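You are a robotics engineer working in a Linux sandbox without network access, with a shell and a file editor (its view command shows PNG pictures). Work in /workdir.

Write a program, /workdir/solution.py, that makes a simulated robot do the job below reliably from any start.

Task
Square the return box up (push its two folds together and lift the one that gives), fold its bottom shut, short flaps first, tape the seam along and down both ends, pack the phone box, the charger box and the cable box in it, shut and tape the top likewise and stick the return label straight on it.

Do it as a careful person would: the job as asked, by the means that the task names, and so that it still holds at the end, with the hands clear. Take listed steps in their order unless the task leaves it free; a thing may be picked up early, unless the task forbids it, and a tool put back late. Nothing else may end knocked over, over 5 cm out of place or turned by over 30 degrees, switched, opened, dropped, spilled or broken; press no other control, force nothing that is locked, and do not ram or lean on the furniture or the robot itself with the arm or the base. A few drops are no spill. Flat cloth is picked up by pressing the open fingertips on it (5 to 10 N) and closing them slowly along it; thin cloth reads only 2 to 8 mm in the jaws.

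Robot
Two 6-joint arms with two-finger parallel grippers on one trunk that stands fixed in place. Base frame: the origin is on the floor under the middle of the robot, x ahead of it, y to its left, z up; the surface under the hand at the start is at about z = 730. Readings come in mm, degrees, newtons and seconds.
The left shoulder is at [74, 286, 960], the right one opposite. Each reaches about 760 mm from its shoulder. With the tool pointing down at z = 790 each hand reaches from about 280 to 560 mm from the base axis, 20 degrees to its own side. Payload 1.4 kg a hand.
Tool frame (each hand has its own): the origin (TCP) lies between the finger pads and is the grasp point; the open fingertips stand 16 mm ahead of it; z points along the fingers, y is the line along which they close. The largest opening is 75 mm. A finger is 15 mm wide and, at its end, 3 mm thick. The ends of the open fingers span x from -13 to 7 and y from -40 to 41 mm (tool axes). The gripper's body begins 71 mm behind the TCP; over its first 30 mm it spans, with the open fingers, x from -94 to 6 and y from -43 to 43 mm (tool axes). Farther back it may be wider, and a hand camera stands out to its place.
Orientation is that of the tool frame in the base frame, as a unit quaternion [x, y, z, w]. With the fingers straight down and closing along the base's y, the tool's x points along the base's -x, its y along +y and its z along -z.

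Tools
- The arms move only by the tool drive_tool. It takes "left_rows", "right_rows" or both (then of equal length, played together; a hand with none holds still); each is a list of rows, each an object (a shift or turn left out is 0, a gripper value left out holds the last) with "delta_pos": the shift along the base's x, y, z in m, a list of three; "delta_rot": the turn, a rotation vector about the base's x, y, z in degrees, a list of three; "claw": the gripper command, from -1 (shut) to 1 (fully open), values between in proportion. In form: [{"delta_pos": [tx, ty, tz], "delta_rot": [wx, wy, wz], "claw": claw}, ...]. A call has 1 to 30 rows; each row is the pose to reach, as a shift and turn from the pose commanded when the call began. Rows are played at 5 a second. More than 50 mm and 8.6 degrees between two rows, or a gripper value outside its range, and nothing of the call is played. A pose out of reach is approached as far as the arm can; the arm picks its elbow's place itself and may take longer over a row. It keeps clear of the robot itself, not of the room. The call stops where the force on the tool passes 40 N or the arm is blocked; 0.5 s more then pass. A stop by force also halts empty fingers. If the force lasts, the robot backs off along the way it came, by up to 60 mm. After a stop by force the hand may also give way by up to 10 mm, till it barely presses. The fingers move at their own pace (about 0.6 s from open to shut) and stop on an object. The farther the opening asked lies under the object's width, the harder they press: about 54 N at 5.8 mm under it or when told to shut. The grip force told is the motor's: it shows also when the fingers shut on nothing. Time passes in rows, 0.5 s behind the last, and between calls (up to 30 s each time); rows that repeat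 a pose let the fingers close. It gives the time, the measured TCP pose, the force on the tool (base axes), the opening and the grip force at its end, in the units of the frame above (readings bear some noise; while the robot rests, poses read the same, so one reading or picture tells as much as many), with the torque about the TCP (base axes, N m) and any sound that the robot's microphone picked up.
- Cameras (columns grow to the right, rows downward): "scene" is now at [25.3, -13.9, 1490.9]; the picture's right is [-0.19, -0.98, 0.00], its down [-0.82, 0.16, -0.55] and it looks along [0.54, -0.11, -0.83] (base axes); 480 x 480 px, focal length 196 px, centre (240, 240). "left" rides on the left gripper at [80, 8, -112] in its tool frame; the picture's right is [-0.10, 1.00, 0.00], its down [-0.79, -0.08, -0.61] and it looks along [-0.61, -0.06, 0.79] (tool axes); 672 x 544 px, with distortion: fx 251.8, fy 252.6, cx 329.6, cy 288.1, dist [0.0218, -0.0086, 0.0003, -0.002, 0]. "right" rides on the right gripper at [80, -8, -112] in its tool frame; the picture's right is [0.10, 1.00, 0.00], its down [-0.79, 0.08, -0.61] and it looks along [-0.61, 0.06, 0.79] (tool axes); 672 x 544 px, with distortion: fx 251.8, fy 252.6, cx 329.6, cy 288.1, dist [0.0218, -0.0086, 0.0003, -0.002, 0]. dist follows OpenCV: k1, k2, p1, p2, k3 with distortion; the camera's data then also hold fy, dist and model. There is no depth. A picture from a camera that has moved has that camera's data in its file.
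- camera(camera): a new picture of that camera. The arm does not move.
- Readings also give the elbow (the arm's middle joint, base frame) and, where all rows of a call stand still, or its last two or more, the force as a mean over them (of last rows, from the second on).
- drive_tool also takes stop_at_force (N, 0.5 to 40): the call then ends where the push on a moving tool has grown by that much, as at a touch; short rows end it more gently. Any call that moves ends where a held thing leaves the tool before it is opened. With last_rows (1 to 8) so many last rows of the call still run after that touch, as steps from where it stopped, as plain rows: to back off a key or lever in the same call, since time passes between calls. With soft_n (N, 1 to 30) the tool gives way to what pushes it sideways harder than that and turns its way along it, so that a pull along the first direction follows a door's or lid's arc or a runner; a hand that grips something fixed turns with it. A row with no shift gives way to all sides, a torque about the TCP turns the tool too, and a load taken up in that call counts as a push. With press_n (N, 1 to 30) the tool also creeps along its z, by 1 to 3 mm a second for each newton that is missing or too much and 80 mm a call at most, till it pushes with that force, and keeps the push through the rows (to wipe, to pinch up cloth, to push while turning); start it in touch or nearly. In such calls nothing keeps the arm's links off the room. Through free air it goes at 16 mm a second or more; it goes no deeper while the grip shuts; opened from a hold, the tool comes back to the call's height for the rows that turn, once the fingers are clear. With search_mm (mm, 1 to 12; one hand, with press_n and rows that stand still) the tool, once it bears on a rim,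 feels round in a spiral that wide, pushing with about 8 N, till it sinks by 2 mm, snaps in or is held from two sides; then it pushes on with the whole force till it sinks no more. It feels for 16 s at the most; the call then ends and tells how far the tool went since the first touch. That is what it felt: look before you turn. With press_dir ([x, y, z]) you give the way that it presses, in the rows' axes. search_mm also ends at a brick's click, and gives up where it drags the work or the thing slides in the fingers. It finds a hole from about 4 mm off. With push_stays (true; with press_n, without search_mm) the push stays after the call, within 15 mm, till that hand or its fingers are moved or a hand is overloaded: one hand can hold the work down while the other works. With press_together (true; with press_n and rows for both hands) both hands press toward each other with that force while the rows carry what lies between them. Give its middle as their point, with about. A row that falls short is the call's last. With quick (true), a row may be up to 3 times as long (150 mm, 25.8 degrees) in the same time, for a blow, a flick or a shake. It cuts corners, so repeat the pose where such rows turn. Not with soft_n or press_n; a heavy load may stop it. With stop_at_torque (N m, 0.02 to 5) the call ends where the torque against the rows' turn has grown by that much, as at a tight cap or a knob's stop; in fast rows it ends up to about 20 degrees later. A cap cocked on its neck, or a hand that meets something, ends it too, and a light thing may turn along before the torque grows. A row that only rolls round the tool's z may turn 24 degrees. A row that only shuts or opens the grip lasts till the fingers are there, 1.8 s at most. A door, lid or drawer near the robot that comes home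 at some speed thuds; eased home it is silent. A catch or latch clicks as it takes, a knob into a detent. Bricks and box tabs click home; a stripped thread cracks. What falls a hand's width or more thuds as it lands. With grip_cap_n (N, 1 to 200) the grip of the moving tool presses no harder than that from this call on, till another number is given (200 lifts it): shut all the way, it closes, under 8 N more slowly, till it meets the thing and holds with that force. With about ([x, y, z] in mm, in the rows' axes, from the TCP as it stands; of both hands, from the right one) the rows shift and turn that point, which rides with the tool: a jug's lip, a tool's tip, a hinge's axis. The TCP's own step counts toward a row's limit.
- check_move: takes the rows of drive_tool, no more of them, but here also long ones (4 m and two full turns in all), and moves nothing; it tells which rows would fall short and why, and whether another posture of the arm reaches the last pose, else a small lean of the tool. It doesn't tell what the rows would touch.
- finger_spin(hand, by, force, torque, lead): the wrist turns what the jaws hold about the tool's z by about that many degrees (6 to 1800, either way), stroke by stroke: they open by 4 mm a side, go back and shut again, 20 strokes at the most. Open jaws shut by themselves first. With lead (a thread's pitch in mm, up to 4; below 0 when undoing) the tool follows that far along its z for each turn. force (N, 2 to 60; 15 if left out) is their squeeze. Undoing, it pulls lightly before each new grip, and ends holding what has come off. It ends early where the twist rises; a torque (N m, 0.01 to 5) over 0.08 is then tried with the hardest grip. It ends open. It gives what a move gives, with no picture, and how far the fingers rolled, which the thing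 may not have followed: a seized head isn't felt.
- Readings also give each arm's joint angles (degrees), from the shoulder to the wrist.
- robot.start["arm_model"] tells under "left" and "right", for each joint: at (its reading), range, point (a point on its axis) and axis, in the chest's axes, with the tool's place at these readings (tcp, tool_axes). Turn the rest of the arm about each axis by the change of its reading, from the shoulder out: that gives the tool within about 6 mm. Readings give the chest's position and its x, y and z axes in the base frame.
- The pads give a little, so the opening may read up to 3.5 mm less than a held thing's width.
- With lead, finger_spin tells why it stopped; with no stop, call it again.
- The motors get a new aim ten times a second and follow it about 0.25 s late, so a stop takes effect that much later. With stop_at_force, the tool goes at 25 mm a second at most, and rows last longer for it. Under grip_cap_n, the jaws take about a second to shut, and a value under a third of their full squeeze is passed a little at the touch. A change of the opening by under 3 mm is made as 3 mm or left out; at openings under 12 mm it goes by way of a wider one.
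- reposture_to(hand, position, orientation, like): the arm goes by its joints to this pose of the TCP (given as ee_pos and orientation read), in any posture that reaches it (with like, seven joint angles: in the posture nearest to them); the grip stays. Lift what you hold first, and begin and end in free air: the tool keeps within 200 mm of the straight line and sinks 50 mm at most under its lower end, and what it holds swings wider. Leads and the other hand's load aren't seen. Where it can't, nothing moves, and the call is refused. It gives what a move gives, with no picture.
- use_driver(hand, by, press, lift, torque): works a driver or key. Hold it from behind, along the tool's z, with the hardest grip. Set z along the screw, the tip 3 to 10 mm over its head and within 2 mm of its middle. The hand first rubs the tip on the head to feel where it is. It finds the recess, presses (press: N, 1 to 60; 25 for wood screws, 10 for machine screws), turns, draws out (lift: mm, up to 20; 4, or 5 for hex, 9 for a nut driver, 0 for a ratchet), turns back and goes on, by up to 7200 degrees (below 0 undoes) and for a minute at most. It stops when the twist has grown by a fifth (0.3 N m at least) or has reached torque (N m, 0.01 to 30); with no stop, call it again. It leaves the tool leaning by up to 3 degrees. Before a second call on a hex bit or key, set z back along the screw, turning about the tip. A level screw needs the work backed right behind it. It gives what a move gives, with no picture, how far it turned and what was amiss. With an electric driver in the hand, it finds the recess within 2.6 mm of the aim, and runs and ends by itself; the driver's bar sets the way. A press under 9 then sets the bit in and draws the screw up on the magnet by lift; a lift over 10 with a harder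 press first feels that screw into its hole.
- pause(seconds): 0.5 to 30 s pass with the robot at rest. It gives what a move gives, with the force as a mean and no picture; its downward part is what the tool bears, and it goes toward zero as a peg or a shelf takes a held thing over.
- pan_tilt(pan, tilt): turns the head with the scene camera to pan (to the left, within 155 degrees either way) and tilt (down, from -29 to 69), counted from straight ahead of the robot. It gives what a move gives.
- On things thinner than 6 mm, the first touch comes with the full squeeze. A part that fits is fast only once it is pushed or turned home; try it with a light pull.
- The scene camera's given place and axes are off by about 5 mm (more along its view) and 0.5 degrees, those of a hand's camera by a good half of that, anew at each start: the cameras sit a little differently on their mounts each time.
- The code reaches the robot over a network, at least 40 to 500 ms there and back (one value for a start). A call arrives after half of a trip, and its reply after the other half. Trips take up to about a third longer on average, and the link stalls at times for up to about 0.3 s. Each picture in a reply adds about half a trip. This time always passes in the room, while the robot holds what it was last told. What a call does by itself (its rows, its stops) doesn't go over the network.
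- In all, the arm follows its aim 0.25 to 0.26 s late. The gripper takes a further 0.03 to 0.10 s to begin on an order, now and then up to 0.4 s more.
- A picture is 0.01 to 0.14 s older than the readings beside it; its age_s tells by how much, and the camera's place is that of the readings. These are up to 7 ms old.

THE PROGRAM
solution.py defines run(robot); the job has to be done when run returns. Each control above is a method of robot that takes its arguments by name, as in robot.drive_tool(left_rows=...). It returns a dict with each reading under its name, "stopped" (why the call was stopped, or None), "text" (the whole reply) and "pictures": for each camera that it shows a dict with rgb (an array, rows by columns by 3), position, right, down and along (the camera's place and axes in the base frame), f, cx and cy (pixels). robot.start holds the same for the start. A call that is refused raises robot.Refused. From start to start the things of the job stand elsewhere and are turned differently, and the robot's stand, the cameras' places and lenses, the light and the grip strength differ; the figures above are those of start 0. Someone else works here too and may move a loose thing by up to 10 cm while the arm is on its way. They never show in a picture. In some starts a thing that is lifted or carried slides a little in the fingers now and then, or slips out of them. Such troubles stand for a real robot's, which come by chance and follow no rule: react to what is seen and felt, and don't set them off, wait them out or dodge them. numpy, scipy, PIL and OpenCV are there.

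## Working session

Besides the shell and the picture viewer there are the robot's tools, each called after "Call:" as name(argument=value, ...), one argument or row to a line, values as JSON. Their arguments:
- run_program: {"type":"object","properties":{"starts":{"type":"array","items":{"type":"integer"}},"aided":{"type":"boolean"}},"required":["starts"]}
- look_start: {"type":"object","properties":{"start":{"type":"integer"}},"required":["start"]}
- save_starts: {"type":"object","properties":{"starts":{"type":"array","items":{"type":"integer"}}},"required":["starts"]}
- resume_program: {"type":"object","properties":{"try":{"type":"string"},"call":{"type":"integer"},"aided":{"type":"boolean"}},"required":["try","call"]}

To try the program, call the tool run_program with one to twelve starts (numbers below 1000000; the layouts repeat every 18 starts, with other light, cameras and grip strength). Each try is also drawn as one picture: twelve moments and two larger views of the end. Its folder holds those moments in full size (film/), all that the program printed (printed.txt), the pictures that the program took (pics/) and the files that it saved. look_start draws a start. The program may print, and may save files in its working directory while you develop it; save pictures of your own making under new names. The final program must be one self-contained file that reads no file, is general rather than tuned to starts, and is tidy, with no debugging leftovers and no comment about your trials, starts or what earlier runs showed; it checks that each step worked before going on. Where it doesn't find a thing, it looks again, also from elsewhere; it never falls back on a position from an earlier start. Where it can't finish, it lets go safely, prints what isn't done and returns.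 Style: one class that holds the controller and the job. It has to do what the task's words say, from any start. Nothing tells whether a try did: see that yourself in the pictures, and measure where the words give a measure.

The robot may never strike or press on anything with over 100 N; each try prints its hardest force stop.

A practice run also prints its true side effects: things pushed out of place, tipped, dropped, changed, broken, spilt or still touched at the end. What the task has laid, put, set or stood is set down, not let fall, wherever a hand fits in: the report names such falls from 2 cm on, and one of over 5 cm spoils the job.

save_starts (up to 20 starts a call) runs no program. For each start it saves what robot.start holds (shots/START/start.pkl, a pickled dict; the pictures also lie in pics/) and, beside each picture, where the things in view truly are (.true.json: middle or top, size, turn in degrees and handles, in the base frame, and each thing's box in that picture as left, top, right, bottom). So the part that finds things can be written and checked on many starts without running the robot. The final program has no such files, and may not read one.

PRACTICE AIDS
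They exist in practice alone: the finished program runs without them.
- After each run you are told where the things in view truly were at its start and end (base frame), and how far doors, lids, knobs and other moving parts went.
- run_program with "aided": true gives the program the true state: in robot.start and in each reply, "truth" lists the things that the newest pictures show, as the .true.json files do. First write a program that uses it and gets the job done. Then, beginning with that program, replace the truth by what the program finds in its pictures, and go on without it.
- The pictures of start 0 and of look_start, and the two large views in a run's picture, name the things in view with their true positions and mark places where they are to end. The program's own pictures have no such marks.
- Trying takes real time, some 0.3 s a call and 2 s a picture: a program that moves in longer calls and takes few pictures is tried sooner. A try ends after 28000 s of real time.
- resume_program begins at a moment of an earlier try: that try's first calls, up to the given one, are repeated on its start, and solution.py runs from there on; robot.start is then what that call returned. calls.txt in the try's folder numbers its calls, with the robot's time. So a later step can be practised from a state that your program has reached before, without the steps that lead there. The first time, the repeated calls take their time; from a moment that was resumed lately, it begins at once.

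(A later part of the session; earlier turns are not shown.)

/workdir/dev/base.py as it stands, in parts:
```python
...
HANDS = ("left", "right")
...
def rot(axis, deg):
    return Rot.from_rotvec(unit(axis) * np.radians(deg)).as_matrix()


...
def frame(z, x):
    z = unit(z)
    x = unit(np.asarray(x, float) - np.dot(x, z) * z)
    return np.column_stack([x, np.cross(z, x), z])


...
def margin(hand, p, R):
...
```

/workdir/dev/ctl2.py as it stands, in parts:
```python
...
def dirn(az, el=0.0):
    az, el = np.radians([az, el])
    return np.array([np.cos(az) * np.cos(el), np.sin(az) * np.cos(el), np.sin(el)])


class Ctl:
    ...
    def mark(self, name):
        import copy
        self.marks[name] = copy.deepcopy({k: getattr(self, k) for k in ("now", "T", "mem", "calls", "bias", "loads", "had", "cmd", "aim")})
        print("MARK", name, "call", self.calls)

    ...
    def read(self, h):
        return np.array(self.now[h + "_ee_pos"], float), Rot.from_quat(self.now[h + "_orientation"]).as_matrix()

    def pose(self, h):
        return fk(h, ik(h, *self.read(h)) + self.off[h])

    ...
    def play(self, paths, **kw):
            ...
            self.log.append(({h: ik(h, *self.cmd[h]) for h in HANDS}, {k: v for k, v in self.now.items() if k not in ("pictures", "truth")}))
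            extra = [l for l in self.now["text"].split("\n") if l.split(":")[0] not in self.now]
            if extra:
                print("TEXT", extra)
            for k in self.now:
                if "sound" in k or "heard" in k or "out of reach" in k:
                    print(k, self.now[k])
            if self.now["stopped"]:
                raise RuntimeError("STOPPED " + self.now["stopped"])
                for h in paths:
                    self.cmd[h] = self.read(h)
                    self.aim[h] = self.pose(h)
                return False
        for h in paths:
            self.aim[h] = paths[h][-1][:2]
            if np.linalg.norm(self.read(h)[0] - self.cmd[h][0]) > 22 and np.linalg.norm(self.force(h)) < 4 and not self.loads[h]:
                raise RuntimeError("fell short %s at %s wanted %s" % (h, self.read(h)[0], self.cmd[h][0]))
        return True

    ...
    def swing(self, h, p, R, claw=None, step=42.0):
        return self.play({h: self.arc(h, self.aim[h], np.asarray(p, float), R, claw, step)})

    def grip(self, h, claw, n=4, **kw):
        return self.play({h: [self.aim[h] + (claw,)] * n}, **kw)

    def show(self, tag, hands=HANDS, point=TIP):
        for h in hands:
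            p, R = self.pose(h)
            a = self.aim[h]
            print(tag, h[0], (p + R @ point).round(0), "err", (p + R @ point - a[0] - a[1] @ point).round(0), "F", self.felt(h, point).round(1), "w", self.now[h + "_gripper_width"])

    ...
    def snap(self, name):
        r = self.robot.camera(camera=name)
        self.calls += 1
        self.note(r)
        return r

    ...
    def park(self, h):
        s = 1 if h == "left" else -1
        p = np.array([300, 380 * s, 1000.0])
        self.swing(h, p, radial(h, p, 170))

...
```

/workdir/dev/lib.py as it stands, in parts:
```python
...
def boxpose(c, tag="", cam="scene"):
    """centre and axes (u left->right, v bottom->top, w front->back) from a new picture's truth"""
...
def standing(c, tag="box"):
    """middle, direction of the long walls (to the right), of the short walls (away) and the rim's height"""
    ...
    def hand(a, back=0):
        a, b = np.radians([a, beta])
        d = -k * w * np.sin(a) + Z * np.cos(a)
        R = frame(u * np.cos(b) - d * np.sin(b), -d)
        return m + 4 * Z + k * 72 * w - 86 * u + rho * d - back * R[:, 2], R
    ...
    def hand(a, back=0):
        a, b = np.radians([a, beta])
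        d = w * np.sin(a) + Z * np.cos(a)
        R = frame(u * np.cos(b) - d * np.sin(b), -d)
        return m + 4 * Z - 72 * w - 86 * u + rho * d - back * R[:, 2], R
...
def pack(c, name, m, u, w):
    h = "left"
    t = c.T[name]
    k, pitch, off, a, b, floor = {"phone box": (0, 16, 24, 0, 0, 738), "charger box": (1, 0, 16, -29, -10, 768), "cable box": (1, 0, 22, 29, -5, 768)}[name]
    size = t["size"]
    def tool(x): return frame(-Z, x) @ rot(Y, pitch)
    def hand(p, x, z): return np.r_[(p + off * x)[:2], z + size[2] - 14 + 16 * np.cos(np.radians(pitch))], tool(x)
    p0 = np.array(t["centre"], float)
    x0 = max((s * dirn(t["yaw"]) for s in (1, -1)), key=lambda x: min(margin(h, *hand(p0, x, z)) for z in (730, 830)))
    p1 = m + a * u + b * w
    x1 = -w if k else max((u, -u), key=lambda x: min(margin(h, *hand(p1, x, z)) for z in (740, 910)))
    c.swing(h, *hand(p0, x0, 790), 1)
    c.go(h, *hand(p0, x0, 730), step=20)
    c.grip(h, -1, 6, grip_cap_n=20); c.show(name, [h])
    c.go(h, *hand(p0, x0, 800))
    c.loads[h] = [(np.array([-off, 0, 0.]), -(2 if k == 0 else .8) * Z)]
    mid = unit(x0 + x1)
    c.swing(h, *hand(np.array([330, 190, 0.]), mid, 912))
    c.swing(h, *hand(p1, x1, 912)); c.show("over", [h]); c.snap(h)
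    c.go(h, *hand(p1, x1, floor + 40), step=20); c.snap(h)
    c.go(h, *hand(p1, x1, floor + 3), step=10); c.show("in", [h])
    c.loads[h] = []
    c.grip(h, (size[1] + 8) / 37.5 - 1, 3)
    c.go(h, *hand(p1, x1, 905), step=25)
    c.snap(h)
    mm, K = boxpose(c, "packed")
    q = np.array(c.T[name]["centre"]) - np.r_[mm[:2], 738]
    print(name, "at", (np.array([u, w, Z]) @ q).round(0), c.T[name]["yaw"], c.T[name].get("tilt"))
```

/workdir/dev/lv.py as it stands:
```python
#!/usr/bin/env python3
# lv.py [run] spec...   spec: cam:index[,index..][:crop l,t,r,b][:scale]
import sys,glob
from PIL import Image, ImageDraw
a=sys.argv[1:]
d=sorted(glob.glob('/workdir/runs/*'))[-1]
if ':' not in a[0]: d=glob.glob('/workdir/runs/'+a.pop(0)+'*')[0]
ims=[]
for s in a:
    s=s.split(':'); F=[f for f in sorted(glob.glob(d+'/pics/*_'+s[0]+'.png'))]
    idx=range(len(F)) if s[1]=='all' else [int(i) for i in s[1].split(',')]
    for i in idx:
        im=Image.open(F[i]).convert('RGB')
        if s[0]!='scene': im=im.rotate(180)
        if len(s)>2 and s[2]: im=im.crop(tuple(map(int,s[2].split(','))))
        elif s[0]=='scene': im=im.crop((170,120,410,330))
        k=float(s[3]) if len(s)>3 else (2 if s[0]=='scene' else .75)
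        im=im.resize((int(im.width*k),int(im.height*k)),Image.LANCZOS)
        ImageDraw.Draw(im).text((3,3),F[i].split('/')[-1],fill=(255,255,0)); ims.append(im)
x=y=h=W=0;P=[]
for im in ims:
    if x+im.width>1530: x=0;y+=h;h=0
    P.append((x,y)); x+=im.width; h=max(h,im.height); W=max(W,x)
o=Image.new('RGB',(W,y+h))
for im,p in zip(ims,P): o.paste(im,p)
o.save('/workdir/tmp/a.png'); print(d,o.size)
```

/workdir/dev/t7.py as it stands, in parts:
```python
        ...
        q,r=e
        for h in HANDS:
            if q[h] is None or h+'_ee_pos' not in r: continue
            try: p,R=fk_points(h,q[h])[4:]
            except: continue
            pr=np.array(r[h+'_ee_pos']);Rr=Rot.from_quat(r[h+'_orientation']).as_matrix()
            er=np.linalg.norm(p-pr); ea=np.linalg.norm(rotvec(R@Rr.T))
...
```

View /workdir/tmp/a.png

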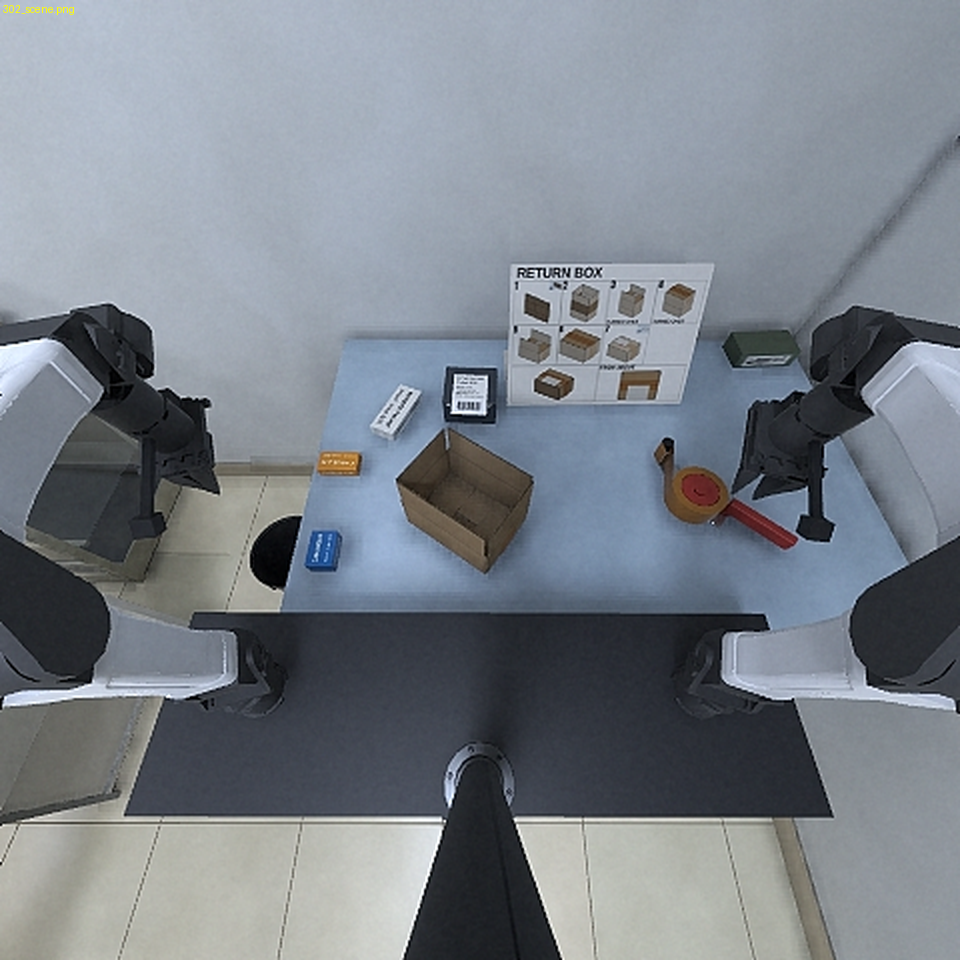

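```bash
cd /workdir/dev; cp ../tmp/a.png ../tmp/b.png; python3 lay.py | cut -c1-150
```

```text
0 [ 536. -362.] -90 ('return ', [695.0, -27.0], -95.0)
1 [ 321. -227.] -122 ('return ', [622.0, 25.0], -89.0) ('red tap', [462.0, -545.0], -10.0)
2 [329. -70.] -125 ('return ', [682.0, 88.0], -92.0) ('red tap', [539.0, -512.0], 33.0)
3 [ 483. -280.] -119 ('return ', [701.0, -34.0], -94.0)
4 [ 351. -142.] -82 ('return ', [632.0, 188.0], -57.0) ('red tap', [473.0, -407.0], 5.0)
5 [ 516. -327.] -72 ('return ', [655.0, -45.0], -90.0)
6 [ 411. -271.] -94 ('return ', [661.0, 28.0], -90.0)
7 [ 486. -278.] -106 ('return ', [647.0, 22.0], -92.0)
8 [ 534. -296.] -109 ('return ', [650.0, -8.0], -107.0)
9 [ 474. -200.] -95 ('return ', [598.0, 151.0], -103.0)
10 [ 348. -335.] -122 ('return ', [626.0, -78.0], -107.0)
11 [ 447. -229.] -98 ('return ', [681.0, 8.0], -88.0)
12 [ 515. -313.] -103 ('return ', [642.0, 12.0], -65.0)
13 [ 408. -272.] -116 ('return ', [676.0, 16.0], -96.0)
14 [ 494. -273.] -77 ('return ', [625.0, -10.0], -90.0)
15 [ 450. -277.] -172 ('return ', [607.0, 43.0], -82.0) ('red tap', [502.0, -595.0], 35.0)
16 [ 381. -235.] -113 ('return ', [649.0, 60.0], -87.0) ('red tap', [514.0, -455.0], 24.0)
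17 [ 445. -300.] -138 ('return ', [660.0, -27.0], -92.0) ('red tap', [429.0, -562.0], -5.0)
```

View /workdir/tmp/a.png

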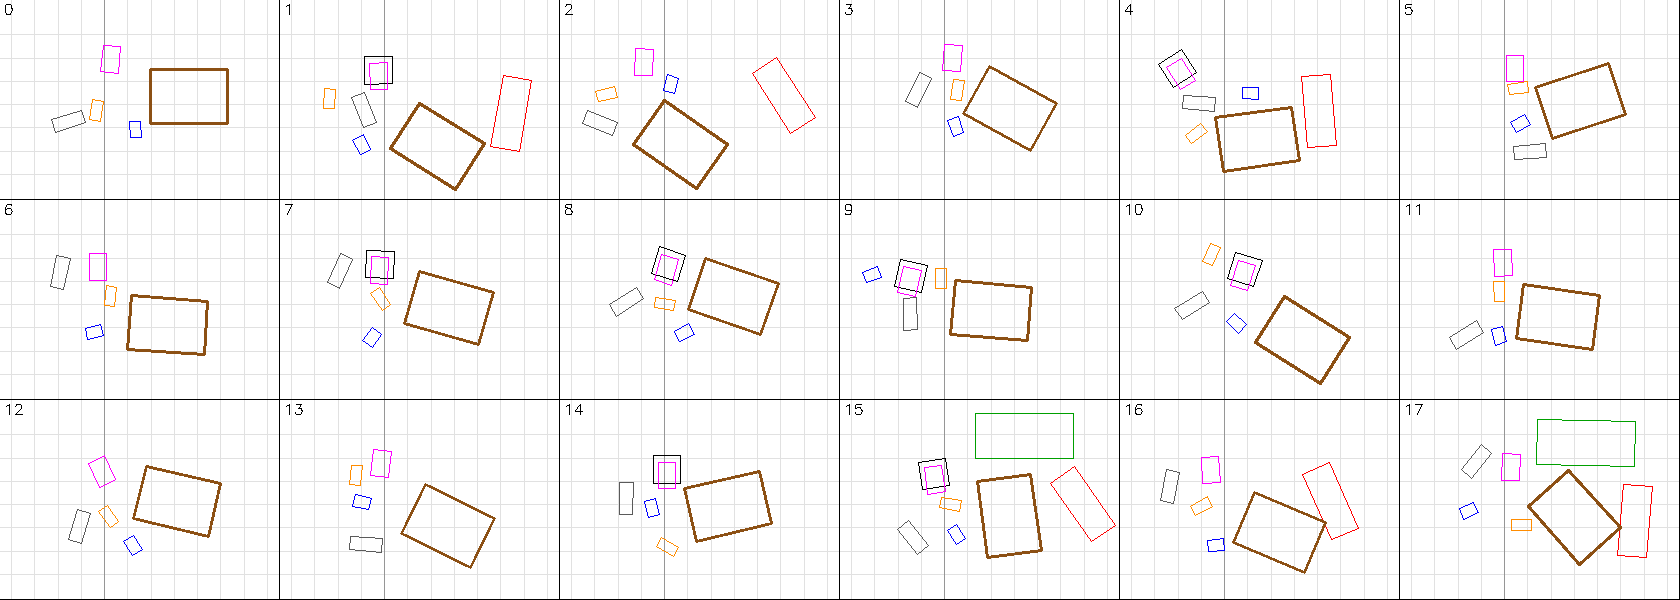

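```bash
cd /workdir/dev; cat > e39.py <<'EOF'
START, RESUME = 7, ("075_start7", "upright")

def carry(c, h, name, to, yaw):
    t = c.T[name]
    p = np.array(t["centre"]); p[2] = 752
    R = max((frame(-Z, s * dirn(t["yaw"])) @ rot(Y, k * 35) for s in (1, -1) for k in (1, -1)), key=lambda R: margin(h, p + 60 * Z, R))
    c.swing(h, p + 60 * Z, R, 1)
    c.go(h, p, step=25)
    c.grip(h, -1, 6, grip_cap_n=20); c.show(name, [h])
    c.go(h, p + 50 * Z)
    q = np.array([*to, 753])
    R2 = max((rot(Z, yaw - t["yaw"] + k) @ R for k in (0, 180)), key=lambda R: margin(h, q + 50 * Z, R))
    c.swing(h, q + 50 * Z, R2)
    c.go(h, q, step=15)
    c.grip(h, 1)
    c.go(h, q + 100 * Z)
    c.T[name] = dict(c.T[name], centre=[*to, 745], yaw=yaw)

def go(c, robot):
    fake = type(robot).__name__ == "Fake"
    carry(c, "left", "phone box", (500, 215), -10)
    c.park("left")
    m, u, w = standing(c) if not fake else (np.array([380, 20, 820.]), dirn(-125), dirn(-35))
    c.mark("parked")
    for name in ("phone box", "charger box", "cable box"):
        pack(c, name, m, u, w)
        c.mark(name)
EOF
./mk e39.py
```

```text
calls 9   go(c, robot)
    ~~^^^^^^^^^^
  File "/workdir/solution.py", line 906, in go
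    pack(c, name, m, u, w)
    ~~~~^^^^^^^^^^^^^^^^^^
  File "/workdir/solution.py", line 864, in pack
    c.swing(h, *hand(p0, x0, 790), 1)
    ~~~~~~~^^^^^^^^^^^^^^^^^^^^^^^^^^
  File "/workdir/solution.py", line 282, in swing
    return self.play({h: self.arc(h, self.aim[h], np.asarray(p, float), R, claw, step)})
           ~~~~~~~~~^^^^^^^^^^^^^^^^^^^^^^^^^^^^^^^^^^^^^^^^^^^^^^^^^^^^^^^^^^^^^^^^^^^^
  File "/workdir/solution.py", line 200, in play
    raise RuntimeError("out of reach %s %s %s" % (h, p, q))
RuntimeError: out of reach left [485.61 326.26 884.71] [   1.6    20.1   105.98   39.84   90.2  -121.43]
```

```bash
cd /workdir/dev; sed -i 's/(500, 215), -10)/(440, 205), 75)/' e39.py; ./mk e39.py
```

```text
14 go:906 pack:870 {'ml': 6}
15 go:906 pack:871 {'ml': 7}
20 go:906 pack:864 {'slab': -3}
21 go:906 pack:865 go:272 {'slab': -23}
22 go:906 pack:866 {'slab': -8}
23 go:906 pack:867 go:272 {'slab': -23}
25 go:906 pack:871 {'ml': 8}
35 go:906 pack:871 {'ml': 9}
calls 39 OK
```

```bash
cd /workdir/dev; sed -i 's/^    c.park("left")/    carry(c, "left", "charger box", (360, 300), 80)\n    c.park("left")/' e39.py; sed -i 's/@ rot(Y, k \* 35) for/@ rot(Y, k * (35 if name == "phone box" else 15)) for/' e39.py; ./mk e39.py
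```

```text
22 go:907 pack:870 {'ml': 6}
23 go:907 pack:871 {'ml': 7}
28 go:907 pack:864 {'slab': -3}
29 go:907 pack:865 go:272 {'slab': -23}
30 go:907 pack:866 {'slab': -8}
31 go:907 pack:867 go:272 {'slab': -23}
33 go:907 pack:871 {'ml': 8}
43 go:907 pack:871 {'ml': 9}
calls 47 OK
```

Call:
resume_program(
  try="075_start7",
  call=247,
  aided=true,
)

```text
start 7: the program ran to its end; ended at 536 s after 60 calls; force stops 0; side effects: wc cable on the floor; picture: runs/076_start7/film.png
truly, at the start (base frame, mm): return box middle [505.0, -211.0, 732.0], turned -106.0 degrees; phone box middle [645.0, 193.0, 745.0], turned 156.0 degrees; return box inside top [467.0, -199.0, 803.0], turned -106.0 degrees; charger box middle [359.0, 53.0, 747.0], turned -37.0 degrees; cable box middle [525.0, 16.0, 743.0], turned -146.0 degrees; return label middle [647.0, 22.0, 805.0], turned -92.0 degrees; return box front bottom flap middle [427.0, -188.0, 732.0], turned to 0.0 degrees (shut 90.0, open 0.0); return box left bottom flap middle [438.0, -165.0, 738.0], turned to 0.0 degrees (shut 90.0, open 0.0); return box back bottom flap middle [388.0, -322.0, 741.0], turned to 0.0 degrees (shut 90.0, open 0.0); return box left wall middle [512.0, -187.0, 738.0], turned to 2.0 degrees (shut 90.0, open 0.0); return box back wall middle [466.0, -345.0, 741.0], turned to 178.0 degrees (shut 90.0, open 0.0); return box left top flap middle [587.0, -209.0, 738.0], turned to 0.0 degrees (shut 90.0, open 0.0); return box front top flap middle [583.0, -234.0, 732.0], turned to 0.0 degrees (shut 90.0, open 0.0); return box back top flap middle [544.0, -368.0, 741.0], turned to 0.0 degrees (shut 90.0, open 0.0); label feeder middle [673.0, 21.0, 767.0],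 turned -92.0 degrees
truly, at the end (base frame, mm): return box middle [535.0, 238.0, 777.0], turned -68.0 degrees; return label middle [647.0, 22.0, 805.0], turned -92.0 degrees; return box back top flap middle [407.0, 186.0, 858.0], turned to 8.6 degrees (shut 90.0, open 0.0); return box right top flap middle [506.0, 121.0, 855.0], turned to -1.3 degrees (shut 90.0, open 0.0); red tape gun middle [401.0, -473.0, 759.0], turned 48.0 degrees; return box back wall middle [402.0, 184.0, 777.0], turned to 90.2 degrees (shut 90.0, open 0.0); return box right wall middle [505.0, 121.0, 777.0], turned to 89.8 degrees (shut 90.0, open 0.0); return box right bottom flap middle [492.0, 154.0, 735.0], turned to 89.7 degrees (shut 90.0, open 0.0); return box back bottom flap middle [435.0, 197.0, 732.0], turned to 90.0 degrees (shut 90.0, open 0.0); return box front top flap middle [535.0, 238.0, 859.0], turned to 0.8 degrees (shut 90.0, open 0.0); return box left top flap middle [432.0, 302.0, 855.0], turned to -1.4 degrees (shut 90.0, open 0.0); label feeder middle [673.0, 21.0, 767.0], turned -92.0 degrees
truly, parts that move: return box front bottom flap turns from 90 (shut) to 0 (open) degrees: 0 at the start, 0 to 90.1 on the way, 90 at the end; return box left bottom flap turns from 90 (shut) to 0 (open) degrees: 0 at the start, 0 to 89.8 on the way, 89.7 at the end; return box back bottom flap turns from 90 (shut) to 0 (open) degrees: 0 at the start, 0 to 90.1 on the way, 90 at the end; return box left wall turns from 90 (shut) to 0 (open) degrees: 2 at the start, 2 to 89.9 on the way, 89.8 at the end; return box back wall turns from 90 (shut) to 0 (open) degrees: 178 at the start, 90.1 to 178 on the way, 90.2 at the end; return box left top flap turns from 90 (shut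) to 0 (open) degrees: 0 at the start, -3.5 to 0.5 on the way, -1.4 at the end; return box front top flap turns from 90 (shut) to 0 (open) degrees: 0 at the start, -4.2 to 7.1 on the way, 0.8 at the end; return box back top flap turns from 90 (shut) to 0 (open) degrees: 0 at the start, -2.8 to 33.3 on the way, 8.6 at the end
phone box l [657. 189. 744.] err [1. 1. 3.] F [-0.6  0.8  0.9] w 57.9
charger box l [301. 298. 735.] err [ 1.  0. -0.] F [ 0.   0.5 -0. ] w 49.2
box #265 [352. -37. 777.] u az -124 el 0 v [ 0. -0.  1.] walls 90 90 90 bot lrfb ? 90 90 ? top 0 0 1 1
MARK parked call 265
phone box l [432. 178. 746.] err [0. 1. 1.] F [-0.6  0.7  1. ] w 57.9
over l [337. -58. 931.] err [-1.  0.  3.] F [-0.2  0.5 -1. ] w 57.9
in l [339. -60. 761.] err [ 2. -2.  5.] F [-0.2  0.9 -0.1] w 57.9
packed #279 [352. -37. 777.] u az -125 el 0 v [ 0. -0.  1.] walls 90 90 90 bot lrfb ? 90 90 90 top 0 0 1 1
phone box at [ 1.  0. 14.] -126.0 0
MARK phone box call 279
charger box l [365. 278. 770.] err [ 7. -6. 20.] F [-2.7  1.4 16.4] w 52.8
over l [351.  -0. 935.] err [1. 0. 3.] F [0.2 0.3 0.5] w 0.0
in l [365.  -6. 832.] err [15. -6. 41.] F [ 0.4  2.  14.6] w 0.0
packed #293 [456.  65. 777.] u az -68 el 0 v [0. 0. 1.] walls 90 90 90 bot lrfb 90 90 90 90 top -1 -1 1 14
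charger box at [-135. -204.    9.] 78.0 0
MARK charger box call 293
heard thud
cable box l [506. 315. 810.] err [ 3. -9. 68.] F [-7.6 -6.  26.2] w 63.3
over l [315. -46. 927.] err [-1.  2.  3.] F [ 0.6  0.  -0. ] w 0.0
in l [317. -50. 790.] err [ 1. -2.  7.] F [0.1 0.5 1.7] w 0.0
packed #307 [469. 211. 777.] u az -68 el 0 v [-0.  0.  1.] walls 90 90 90 bot lrfb 90 90 ? 90 top -1 -1 1 9
cable box at [-97. -25.   5.] 89.0 0
MARK cable box call 307
```

```bash
cd /workdir/dev; ls ../runs/076_start7/pics | grep png | tail -14; ./lv.py 076 scene:-4,-3,-2,-1:100,130,340,330:1.5 left:-9,-8,-7,-6,-5,-4::0.55
```

```text
304_scene.png
323_scene.png
330_left.png
332_left.png
336_left.png
337_scene.png
344_left.png
346_left.png
350_left.png
351_scene.png
358_left.png
360_left.png
364_left.png
365_scene.png
/workdir/runs/076_start7 (1476, 898)
```

View /workdir/tmp/a.png

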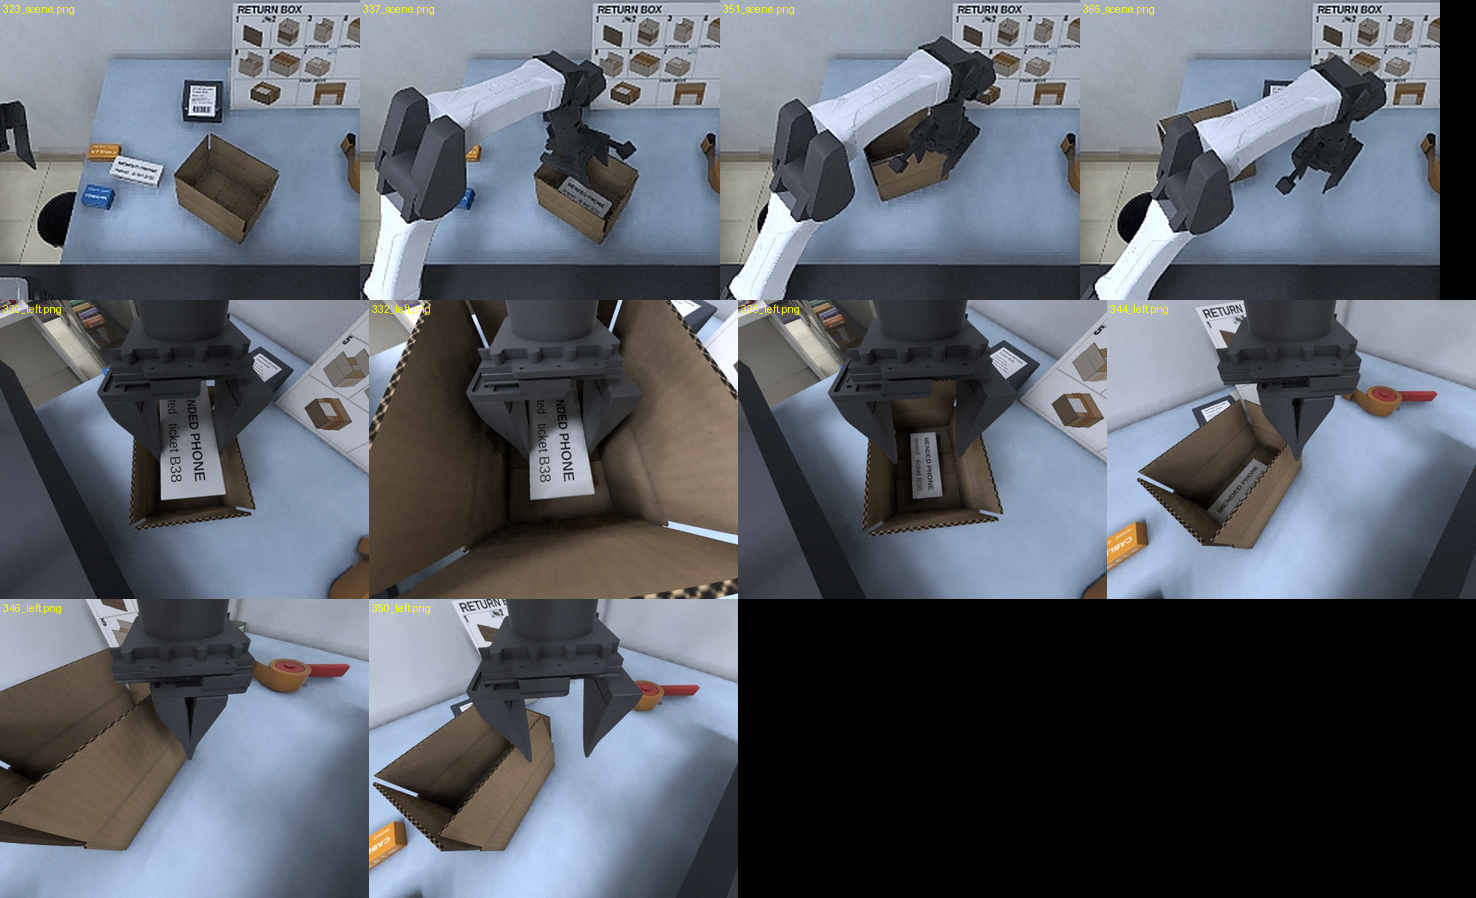

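```bash
cd /workdir/dev; python3 - <<'EOF'
s=open('lib.py').read()
s=s.replace("""    c.swing(h, *hand(p0, x0, 790), 1)
    c.go(h, *hand(p0, x0, 730), step=20)""","""    c.swing(h, *hand(p0, x0, 905), 1)
    c.go(h, *hand(p0, x0, 770))
    c.go(h, *hand(p0, x0, 730), step=20)""")
s=s.replace("""    c.go(h, *hand(p0, x0, 800))
    c.loads[h] = [(np.array([-off""","""    c.go(h, *hand(p0, x0, 905))
    c.loads[h] = [(np.array([-off""")
s=s.replace("""    c.swing(h, *hand(np.array([330, 190, 0.]), mid, 912))\n""","")
open('lib.py','w').write(s)
EOF
cat > e40.py <<'EOF'
START, RESUME = 7, ("076_start7", "phone box")

def go(c, robot):
    fake = type(robot).__name__ == "Fake"
    m, u, w = standing(c) if not fake else (np.array([352, -37, 820.]), dirn(-125), dirn(-35))
    for name in ("charger box", "cable box"):
        pack(c, name, m, u, w)
        c.mark(name)
    c.park("left")
    boxpose(c)
    c.mark("packed")
EOF
./mk e40.py
```

```text
6 go:887 pack:871 {'ml': 4}
7 go:887 pack:872 go:272 {'ml': 9}
10 go:887 pack:876 go:272 {'ml': 6}
11 go:887 pack:864 {'ml': 7}
16 go:887 pack:871 {'ml': 2}
17 go:887 pack:872 go:272 {'ml': 7}
20 go:887 pack:876 go:272 {'ml': 4}
21 go:889 park:316 {'ml': 6}
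calls 21 OK
```

Call:
resume_program(
  try="076_start7",
  call=279,
  aided=true,
)

```text
start 7: the program ran to its end; ended at 495 s after 6 calls; force stops 0; side effects: none; picture: runs/077_start7/film.png
truly, at the start (base frame, mm): return box middle [505.0, -211.0, 732.0], turned -106.0 degrees; phone box middle [645.0, 193.0, 745.0], turned 156.0 degrees; return box inside top [467.0, -199.0, 803.0], turned -106.0 degrees; charger box middle [359.0, 53.0, 747.0], turned -37.0 degrees; cable box middle [525.0, 16.0, 743.0], turned -146.0 degrees; return label middle [647.0, 22.0, 805.0], turned -92.0 degrees; return box front bottom flap middle [427.0, -188.0, 732.0], turned to 0.0 degrees (shut 90.0, open 0.0); return box left bottom flap middle [438.0, -165.0, 738.0], turned to 0.0 degrees (shut 90.0, open 0.0); return box back bottom flap middle [388.0, -322.0, 741.0], turned to 0.0 degrees (shut 90.0, open 0.0); return box left wall middle [512.0, -187.0, 738.0], turned to 2.0 degrees (shut 90.0, open 0.0); return box back wall middle [466.0, -345.0, 741.0], turned to 178.0 degrees (shut 90.0, open 0.0); return box left top flap middle [587.0, -209.0, 738.0], turned to 0.0 degrees (shut 90.0, open 0.0); return box front top flap middle [583.0, -234.0, 732.0], turned to 0.0 degrees (shut 90.0, open 0.0); return box back top flap middle [544.0, -368.0, 741.0], turned to 0.0 degrees (shut 90.0, open 0.0); label feeder middle [673.0, 21.0, 767.0], turned -92.0 degrees
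truly, at the end (base frame, mm): return box middle [412.0, -78.0, 777.0], turned -125.0 degrees; phone box middle [352.0, -38.0, 752.0], turned -126.0 degrees; return box inside top [353.0, -37.0, 738.0], turned -125.0 degrees; charger box middle [377.0, 197.0, 747.0], turned 98.0 degrees; cable box middle [503.0, 304.0, 743.0], turned 89.0 degrees; return label middle [647.0, 22.0, 805.0], turned -92.0 degrees; return box left top flap middle [407.0, 42.0, 855.0], turned to 0.2 degrees (shut 90.0, open 0.0); red tape gun middle [401.0, -473.0, 759.0], turned 48.0 degrees; return box left wall middle [407.0, 43.0, 777.0], turned to 89.9 degrees (shut 90.0, open 0.0); return box back top flap middle [294.0, 3.0, 859.0], turned to 1.1 degrees (shut 90.0, open 0.0); return box right top flap middle [298.0, -117.0, 855.0], turned to 0.1 degrees (shut 90.0, open 0.0); return box back wall middle [293.0, 4.0, 778.0], turned to 90.1 degrees (shut 90.0, open 0.0); return box left bottom flap middle [387.0, 13.0, 736.0], turned to 89.7 degrees (shut 90.0, open 0.0); return box right wall middle [297.0, -117.0, 777.0], turned to 89.9 degrees (shut 90.0, open 0.0); return box front top flap middle [411.0, -78.0, 859.0], turned to 0.8 degrees (shut 90.0, open 0.0); return box right bottom flap middle [318.0, -87.0, 736.0], turned to 89.7 degrees (shut 90.0, open 0.0)
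truly, parts that move: return box front bottom flap turns from 90 (shut) to 0 (open) degrees: 0 at the start, 0 to 90.1 on the way, 90 at the end; return box left bottom flap turns from 90 (shut) to 0 (open) degrees: 0 at the start, 0 to 89.7 on the way, 89.7 at the end; return box back bottom flap turns from 90 (shut) to 0 (open) degrees: 0 at the start, 0 to 89.9 on the way, 89.9 at the end; return box left wall turns from 90 (shut) to 0 (open) degrees: 2 at the start, 2 to 89.9 on the way, 89.9 at the end; return box back wall turns from 90 (shut) to 0 (open) degrees: 178 at the start, 90.1 to 178 on the way, 90.1 at the end; return box left top flap turns from 90 (shut) to 0 (open) degrees: 0 at the start, 0 to 0.5 on the way, 0.2 at the end; return box front top flap turns from 90 (shut) to 0 (open) degrees: 0 at the start, 0 to 1 on the way, 0.8 at the end; return box back top flap turns from 90 (shut) to 0 (open) degrees: 0 at the start, 0 to 1.1 on the way, 1.1 at the end
box #280 [352. -37. 777.] u az -124 el 0 v [ 0. -0.  1.] walls 90 90 90 bot lrfb 90 90 90 ? top 0 0 1 1
charger box l [359. 283. 752.] err [1. 0. 2.] F [-0.8  0.3  2.8] w 49.2
ERR STOPPED stopped in row 5 (left hand): the held thing left the tool; the commanded pose is now the measured one [326, 887, 868, 272, 236]
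```

```bash
cd /workdir/dev; python3 - <<'EOF'
s=open('ctl2.py').read()
s=s.replace("""                raise RuntimeError("STOPPED " + self.now["stopped"])
                for h in paths:
                    self.cmd[h] = self.read(h)
                    self.aim[h] = self.pose(h)
                return False""","""                for h in HANDS:
                    self.cmd[h] = self.read(h)
                    self.aim[h] = self.pose(h)
                    self.loads[h] = []; self.had[h] = []
                raise RuntimeError("STOPPED " + self.now["stopped"])""")
open('ctl2.py','w').write(s)
EOF
cat > e40.py <<'EOF'
START, RESUME = 7, ("076_start7", "phone box")

def go(c, robot):
    fake = type(robot).__name__ == "Fake"
    m, u, w = standing(c) if not fake else (np.array([352, -37, 820.]), dirn(-125), dirn(-35))
    for name in ("charger box", "cable box"):
        for k in range(3):
            try:
                pack(c, name, m, u, w); break
            except RuntimeError as e:
                print(e)
                c.go("left", np.r_[c.aim["left"][0][:2], 930], claw=1); c.park("left"); c.snap("scene"); print(c.T[name]["centre"])
        c.mark(name)
    c.park("left")
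    boxpose(c)
    c.mark("packed")
EOF
./mk e40.py | tail -1
```

```text
calls 21 OK
```

Call:
resume_program(
  try="076_start7",
  call=279,
  aided=true,
)

```text
start 7: the program ran to its end; ended at 550 s after 40 calls; force stops 0; side effects: none; picture: runs/078_start7/film.png
truly, at the start (base frame, mm): return box middle [505.0, -211.0, 732.0], turned -106.0 degrees; phone box middle [645.0, 193.0, 745.0], turned 156.0 degrees; return box inside top [467.0, -199.0, 803.0], turned -106.0 degrees; charger box middle [359.0, 53.0, 747.0], turned -37.0 degrees; cable box middle [525.0, 16.0, 743.0], turned -146.0 degrees; return label middle [647.0, 22.0, 805.0], turned -92.0 degrees; return box front bottom flap middle [427.0, -188.0, 732.0], turned to 0.0 degrees (shut 90.0, open 0.0); return box left bottom flap middle [438.0, -165.0, 738.0], turned to 0.0 degrees (shut 90.0, open 0.0); return box back bottom flap middle [388.0, -322.0, 741.0], turned to 0.0 degrees (shut 90.0, open 0.0); return box left wall middle [512.0, -187.0, 738.0], turned to 2.0 degrees (shut 90.0, open 0.0); return box back wall middle [466.0, -345.0, 741.0], turned to 178.0 degrees (shut 90.0, open 0.0); return box left top flap middle [587.0, -209.0, 738.0], turned to 0.0 degrees (shut 90.0, open 0.0); return box front top flap middle [583.0, -234.0, 732.0], turned to 0.0 degrees (shut 90.0, open 0.0); return box back top flap middle [544.0, -368.0, 741.0], turned to 0.0 degrees (shut 90.0, open 0.0); label feeder middle [673.0, 21.0, 767.0], turned -92.0 degrees
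truly, at the end (base frame, mm): return box middle [412.0, -78.0, 778.0], turned -125.0 degrees; phone box middle [352.0, -38.0, 752.0], turned -126.0 degrees; return box inside top [353.0, -37.0, 738.0], turned -125.0 degrees; charger box middle [363.0, -9.0, 784.0], turned -35.0 degrees; cable box middle [328.0, -57.0, 780.0], turned 145.0 degrees; return label middle [647.0, 22.0, 805.0], turned -92.0 degrees; red tape gun middle [401.0, -473.0, 759.0], turned 48.0 degrees; return box right top flap middle [298.0, -117.0, 855.0], turned to 0.1 degrees (shut 90.0, open 0.0); return box right wall middle [297.0, -117.0, 777.0], turned to 89.9 degrees (shut 90.0, open 0.0); return box front top flap middle [411.0, -78.0, 859.0], turned to 0.7 degrees (shut 90.0, open 0.0); return box left top flap middle [407.0, 43.0, 855.0], turned to 0.2 degrees (shut 90.0, open 0.0); return box right bottom flap middle [318.0, -87.0, 736.0], turned to 89.7 degrees (shut 90.0, open 0.0); return box back top flap middle [294.0, 3.0, 859.0], turned to 1.1 degrees (shut 90.0, open 0.0); return box left wall middle [407.0, 43.0, 777.0], turned to 89.9 degrees (shut 90.0, open 0.0); return box front bottom flap middle [382.0, -58.0, 732.0], turned to 90.0 degrees (shut 90.0, open 0.0); return box back wall middle [293.0, 4.0, 777.0], turned to 90.1 degrees (shut 90.0, open 0.0)
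truly, parts that move: return box front bottom flap turns from 90 (shut) to 0 (open) degrees: 0 at the start, 0 to 90 on the way, 90 at the end; return box left bottom flap turns from 90 (shut) to 0 (open) degrees: 0 at the start, 0 to 89.7 on the way, 89.7 at the end; return box back bottom flap turns from 90 (shut) to 0 (open) degrees: 0 at the start, 0 to 89.9 on the way, 89.9 at the end; return box left wall turns from 90 (shut) to 0 (open) degrees: 2 at the start, 2 to 89.9 on the way, 89.9 at the end; return box back wall turns from 90 (shut) to 0 (open) degrees: 178 at the start, 90.1 to 178 on the way, 90.1 at the end; return box left top flap turns from 90 (shut) to 0 (open) degrees: 0 at the start, 0 to 0.2 on the way, 0.2 at the end; return box front top flap turns from 90 (shut) to 0 (open) degrees: 0 at the start, 0 to 0.8 on the way, 0.7 at the end; return box back top flap turns from 90 (shut) to 0 (open) degrees: 0 at the start, 0 to 1.1 on the way, 1.1 at the end
box #280 [352. -37. 777.] u az -124 el 0 v [ 0. -0.  1.] walls 90 90 90 bot lrfb ? 90 90 90 top 0 0 1 1
charger box l [359. 283. 752.] err [1. 0. 2.] F [-0.8  0.3  2.8] w 49.2
heard thud
STOPPED stopped in row 1 (left hand): the held thing left the tool; the commanded pose is now the measured one
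[361.0, 293.0, 747.0]
charger box l [359. 280. 749.] err [-0.  0. -1.] F [ 0.2 -0.2 -0.6] w 49.5
over l [350.   2. 935.] err [0. 2. 3.] F [ 0.2 -0.2  0.1] w 49.5
in l [350.  -0. 795.] err [-0. -0.  4.] F [-0.  -0.1  0.7] w 49.5
packed #303 [352. -37. 777.] u az -125 el -0 v [-0.  0.  1.] walls 90 90 90 bot lrfb 90 ? 90 90 top 0 0 1 1
charger box at [-29.  -7.  46.] -35.0 0
MARK charger box call 303
cable box l [502. 324. 741.] err [-2.  1. -1.] F [ 0.4  0.2 -0.4] w 45.0
over l [315. -51. 926.] err [-2. -4.  2.] F [-0.3 -0.  -0. ] w 45.0
in l [316. -49. 789.] err [ 0. -2.  6.] F [ 0.  -0.1  1.2] w 45.0
packed #317 [352. -37. 777.] u az -124 el 0 v [-0.  0.  1.] walls 90 90 90 bot lrfb 90 90 90 ? top 0 0 1 1
cable box at [30. -9. 42.] 145.0 0
MARK cable box call 317
 #319 [352. -37. 777.] u az -124 el 0 v [-0.  0.  1.] walls 90 90 90 bot lrfb ? 90 90 ? top 0 0 1 1
MARK packed call 319
```

```bash
cd /workdir/dev; grep -l "longs2" e*.py; grep -l "takegun" e*.py; grep -l "holdlongs" e*.py; for f in $(grep -l "longs2" e*.py | tail -1) $(grep -l "takegun" e*.py | tail -1) $(grep -l "holdlongs" e*.py | tail -1) $(grep -l "putgun" e*.py | tail -1); do echo "== $f"; cat $f; done
```

```text
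e27.py
e28.py
e31.py
ev.py
e19.py
e22.py
e23.py
e31.py
e33.py
ev.py
e31.py
e32.py
ev.py
== ev.py
# kinematic margins of phases for several box places
import sys, io, contextlib, pickle
src=open('dry.py').read(); src=src[:src.index("os.chdir")]
exec(src)
code=''.join(open(f).read() for f in ('base.py','ctl2.py','lib.py'))
G={}; exec(compile(code,'solution','exec'),G); globals().update({k:v for k,v in G.items() if k not in('margin','ik')})
class Fake(Fake):
    def audit(s,k):
        n=max(len(k.get(h+'_rows') or []) for h in HANDS)
        for i in list(range(0,n,3))+[n-1]:
            P={}
            for h in HANDS:
                p=np.array(s.now[h+'_ee_pos'],float); R=Rot.from_quat(s.now[h+'_orientation']).as_matrix(); rows=k.get(h+'_rows')
                if rows:
                    r=rows[i]; p=p+np.array(r['delta_pos'])*1000; R=Rot.from_rotvec(np.radians(r['delta_rot'])).as_matrix()@R
                    if 'claw' in r: s.W[h]=37.5*(1+r['claw'])
                    s.w[h[0]]=min(s.w[h[0]],margin(h,p,R))
                P[h]=hand_points(p,R,s.W[h],h)
                if rows: s.w['s']=min(s.w['s'],slab(P[h]))
            s.w['a']=min(s.w['a'],apart(P['left'],P['right']))
G['OFFS'][7]={h:[0]*6 for h in HANDS}
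def trial(phases,x,y,az,top):
    f=Fake(7); f.w=dict(l=99,r=99,s=99,a=99); c=Ctl(f,7); f.T=f.start['truth']
    m,u=np.array([x,y,top],float),dirn(az); w=np.cross(Z,u)
    G['standing']=lambda c,tag='':(m,u,w); G['boxpose']=lambda *a,**k:None
    c.T={k:{'now':0} for k in('right bottom flap','left bottom flap')}; c.T['red tape gun']=dict(centre=[398,-475,759],yaw=49)
    c.park('left'); c.park('right'); out=[]
    for name,fn in phases:
        f.w=dict(l=99,r=99,s=99,a=99)
        try:
            with contextlib.redirect_stdout(io.StringIO()): fn(c,m,u,w)
            out.append(name+' '+' '.join('%s%d'%(k,v) for k,v in f.w.items() if v<20))
        except RuntimeError as e:
            out.append(name+' X:%d'%[fr.lineno for fr in traceback.extract_tb(e.__traceback__) if fr.name not in('play','go','swing','arc','both','by','roll')][-1]); c.loads={h:[] for h in HANDS}; c.park('left'); c.park('right')
    print(x,y,az,top,' | '.join(out))
def near(c,m,u,w):
    def leave():
        c.loads["right"] = []; c.go("right", *holdshorts(c, m, u, w, 85), step=25); c.park("right")
    longs2(c,m,u,w,-1,between=leave)
def ready(c,m,u,w):
    takegun(c,12); c.swing("right", *gunat(c, m + 150 * u - 30 * Z, -20, -u)); holdlongs(c,m,u,w)
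PH=[('sh',shorts2),('near',near),('far',lambda c,m,u,w:longs2(c,m,u,w,1)),('rdy',ready)]+[('t%d'%i,lambda c,m,u,w,i=i:tape(c,m,u,w,i)) for i in range(3)]
if __name__=='__main__':
  for x,y,az in((455,-170,-56),(470,-190,-60),(470,-190,-66),(485,-210,-60),(485,-170,-62)):
    for top in(888,820): trial(PH,x,y,az,top)
== ev.py
# kinematic margins of phases for several box places
import sys, io, contextlib, pickle
src=open('dry.py').read(); src=src[:src.index("os.chdir")]
exec(src)
code=''.join(open(f).read() for f in ('base.py','ctl2.py','lib.py'))
G={}; exec(compile(code,'solution','exec'),G); globals().update({k:v for k,v in G.items() if k not in('margin','ik')})
class Fake(Fake):
    def audit(s,k):
        n=max(len(k.get(h+'_rows') or []) for h in HANDS)
        for i in list(range(0,n,3))+[n-1]:
            P={}
            for h in HANDS:
                p=np.array(s.now[h+'_ee_pos'],float); R=Rot.from_quat(s.now[h+'_orientation']).as_matrix(); rows=k.get(h+'_rows')
                if rows:
                    r=rows[i]; p=p+np.array(r['delta_pos'])*1000; R=Rot.from_rotvec(np.radians(r['delta_rot'])).as_matrix()@R
                    if 'claw' in r: s.W[h]=37.5*(1+r['claw'])
                    s.w[h[0]]=min(s.w[h[0]],margin(h,p,R))
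                P[h]=hand_points(p,R,s.W[h],h)
                if rows: s.w['s']=min(s.w['s'],slab(P[h]))
            s.w['a']=min(s.w['a'],apart(P['left'],P['right']))
G['OFFS'][7]={h:[0]*6 for h in HANDS}
def trial(phases,x,y,az,top):
    f=Fake(7); f.w=dict(l=99,r=99,s=99,a=99); c=Ctl(f,7); f.T=f.start['truth']
    m,u=np.array([x,y,top],float),dirn(az); w=np.cross(Z,u)
    G['standing']=lambda c,tag='':(m,u,w); G['boxpose']=lambda *a,**k:None
    c.T={k:{'now':0} for k in('right bottom flap','left bottom flap')}; c.T['red tape gun']=dict(centre=[398,-475,759],yaw=49)
    c.park('left'); c.park('right'); out=[]
    for name,fn in phases:
        f.w=dict(l=99,r=99,s=99,a=99)
        try:
            with contextlib.redirect_stdout(io.StringIO()): fn(c,m,u,w)
            out.append(name+' '+' '.join('%s%d'%(k,v) for k,v in f.w.items() if v<20))
        except RuntimeError as e:
            out.append(name+' X:%d'%[fr.lineno for fr in traceback.extract_tb(e.__traceback__) if fr.name not in('play','go','swing','arc','both','by','roll')][-1]); c.loads={h:[] for h in HANDS}; c.park('left'); c.park('right')
    print(x,y,az,top,' | '.join(out))
def near(c,m,u,w):
    def leave():
        c.loads["right"] = []; c.go("right", *holdshorts(c, m, u, w, 85), step=25); c.park("right")
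    longs2(c,m,u,w,-1,between=leave)
def ready(c,m,u,w):
    takegun(c,12); c.swing("right", *gunat(c, m + 150 * u - 30 * Z, -20, -u)); holdlongs(c,m,u,w)
PH=[('sh',shorts2),('near',near),('far',lambda c,m,u,w:longs2(c,m,u,w,1)),('rdy',ready)]+[('t%d'%i,lambda c,m,u,w,i=i:tape(c,m,u,w,i)) for i in range(3)]
if __name__=='__main__':
  for x,y,az in((455,-170,-56),(470,-190,-60),(470,-190,-66),(485,-210,-60),(485,-170,-62)):
    for top in(888,820): trial(PH,x,y,az,top)
== ev.py
# kinematic margins of phases for several box places
import sys, io, contextlib, pickle
src=open('dry.py').read(); src=src[:src.index("os.chdir")]
exec(src)
code=''.join(open(f).read() for f in ('base.py','ctl2.py','lib.py'))
G={}; exec(compile(code,'solution','exec'),G); globals().update({k:v for k,v in G.items() if k not in('margin','ik')})
class Fake(Fake):
    def audit(s,k):
        n=max(len(k.get(h+'_rows') or []) for h in HANDS)
        for i in list(range(0,n,3))+[n-1]:
            P={}
            for h in HANDS:
                p=np.array(s.now[h+'_ee_pos'],float); R=Rot.from_quat(s.now[h+'_orientation']).as_matrix(); rows=k.get(h+'_rows')
                if rows:
                    r=rows[i]; p=p+np.array(r['delta_pos'])*1000; R=Rot.from_rotvec(np.radians(r['delta_rot'])).as_matrix()@R
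                    if 'claw' in r: s.W[h]=37.5*(1+r['claw'])
                    s.w[h[0]]=min(s.w[h[0]],margin(h,p,R))
                P[h]=hand_points(p,R,s.W[h],h)
                if rows: s.w['s']=min(s.w['s'],slab(P[h]))
            s.w['a']=min(s.w['a'],apart(P['left'],P['right']))
G['OFFS'][7]={h:[0]*6 for h in HANDS}
def trial(phases,x,y,az,top):
    f=Fake(7); f.w=dict(l=99,r=99,s=99,a=99); c=Ctl(f,7); f.T=f.start['truth']
    m,u=np.array([x,y,top],float),dirn(az); w=np.cross(Z,u)
    G['standing']=lambda c,tag='':(m,u,w); G['boxpose']=lambda *a,**k:None
    c.T={k:{'now':0} for k in('right bottom flap','left bottom flap')}; c.T['red tape gun']=dict(centre=[398,-475,759],yaw=49)
    c.park('left'); c.park('right'); out=[]
    for name,fn in phases:
        f.w=dict(l=99,r=99,s=99,a=99)
        try:
            with contextlib.redirect_stdout(io.StringIO()): fn(c,m,u,w)
            out.append(name+' '+' '.join('%s%d'%(k,v) for k,v in f.w.items() if v<20))
        except RuntimeError as e:
            out.append(name+' X:%d'%[fr.lineno for fr in traceback.extract_tb(e.__traceback__) if fr.name not in('play','go','swing','arc','both','by','roll')][-1]); c.loads={h:[] for h in HANDS}; c.park('left'); c.park('right')
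    print(x,y,az,top,' | '.join(out))
def near(c,m,u,w):
    def leave():
        c.loads["right"] = []; c.go("right", *holdshorts(c, m, u, w, 85), step=25); c.park("right")
    longs2(c,m,u,w,-1,between=leave)
def ready(c,m,u,w):
    takegun(c,12); c.swing("right", *gunat(c, m + 150 * u - 30 * Z, -20, -u)); holdlongs(c,m,u,w)
PH=[('sh',shorts2),('near',near),('far',lambda c,m,u,w:longs2(c,m,u,w,1)),('rdy',ready)]+[('t%d'%i,lambda c,m,u,w,i=i:tape(c,m,u,w,i)) for i in range(3)]
if __name__=='__main__':
  for x,y,az in((455,-170,-56),(470,-190,-60),(470,-190,-66),(485,-210,-60),(485,-170,-62)):
    for top in(888,820): trial(PH,x,y,az,top)
== e35.py
START, RESUME = 7, ("067_start7", "edge")

def go(c, robot):
    m, u, w = standing(c)
    tape(c, m, u, w, 2)
    c.mark("cut")
    c.loads["left"] = []
    c.grip("left", None, 4)
    c.by("left", 50 * Z - 20 * u)
    c.go("right", *gunat(c, m + 100 * u + 90 * Z, 0, -u))
    putgun(c, np.array([399, -473, 759.0]), rot(Z, 49))
    c.park("right")
    c.park("left")
    m, u, w = standing(c)
    c.mark("taped")
    peek(c, "left", m - 260 * u + 60 * Z, m - 95 * u - 30 * Z); c.snap("left")
```

```bash
cd /workdir/dev; cat e28.py e31.py
```

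```text
START, RESUME = 7, ("054_start7", "one")

def go(c, robot):
    m, u, w = standing(c)
    if type(robot).__name__ == "Fake": m, u, w = np.array([455, -170, 888.]), dirn(-54), dirn(36)
    shorts2(c, m, u, w)
    c.mark("shorts")
    if c.T["left bottom flap"]["now"] < 70 and type(robot).__name__ != "Fake": return
    if type(robot).__name__ != "Fake": m, u, w = standing(c)
    longs2(c, m, u, w)
    c.park("right")
    boxpose(c, "creased")
    c.mark("creased")

START, RESUME = 7, ("057_start7", "shorts")

def go(c, robot):
    m, u, w = standing(c)
    def leave():
        c.loads["right"] = []
        c.go("right", *holdshorts(c, m, u, w, 100), step=25)
        c.park("right")
    longs2(c, m, u, w, -1, (487, -210), -64, between=leave)
    m, u, w = standing(c)
    longs2(c, m, u, w, 1, (452, -165), -56)
    m, u, w = standing(c)
    c.mark("creased")
    takegun(c, 12)
    if c.now["right_gripper_width"] < 10 and type(robot).__name__ != "Fake": return
    c.swing("right", *gunat(c, m + 160 * u - 20 * Z, -20, -u))
    holdlongs(c, m, u, w)
    m, u, w = standing(c); guntruth(c)
    c.mark("ready")
    tape(c, m, u, w, 0)
    c.mark("half")
    tape(c, m, u, w, 1)
    c.mark("edge")
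    tape(c, m, u, w, 2)
    c.mark("cut")
```

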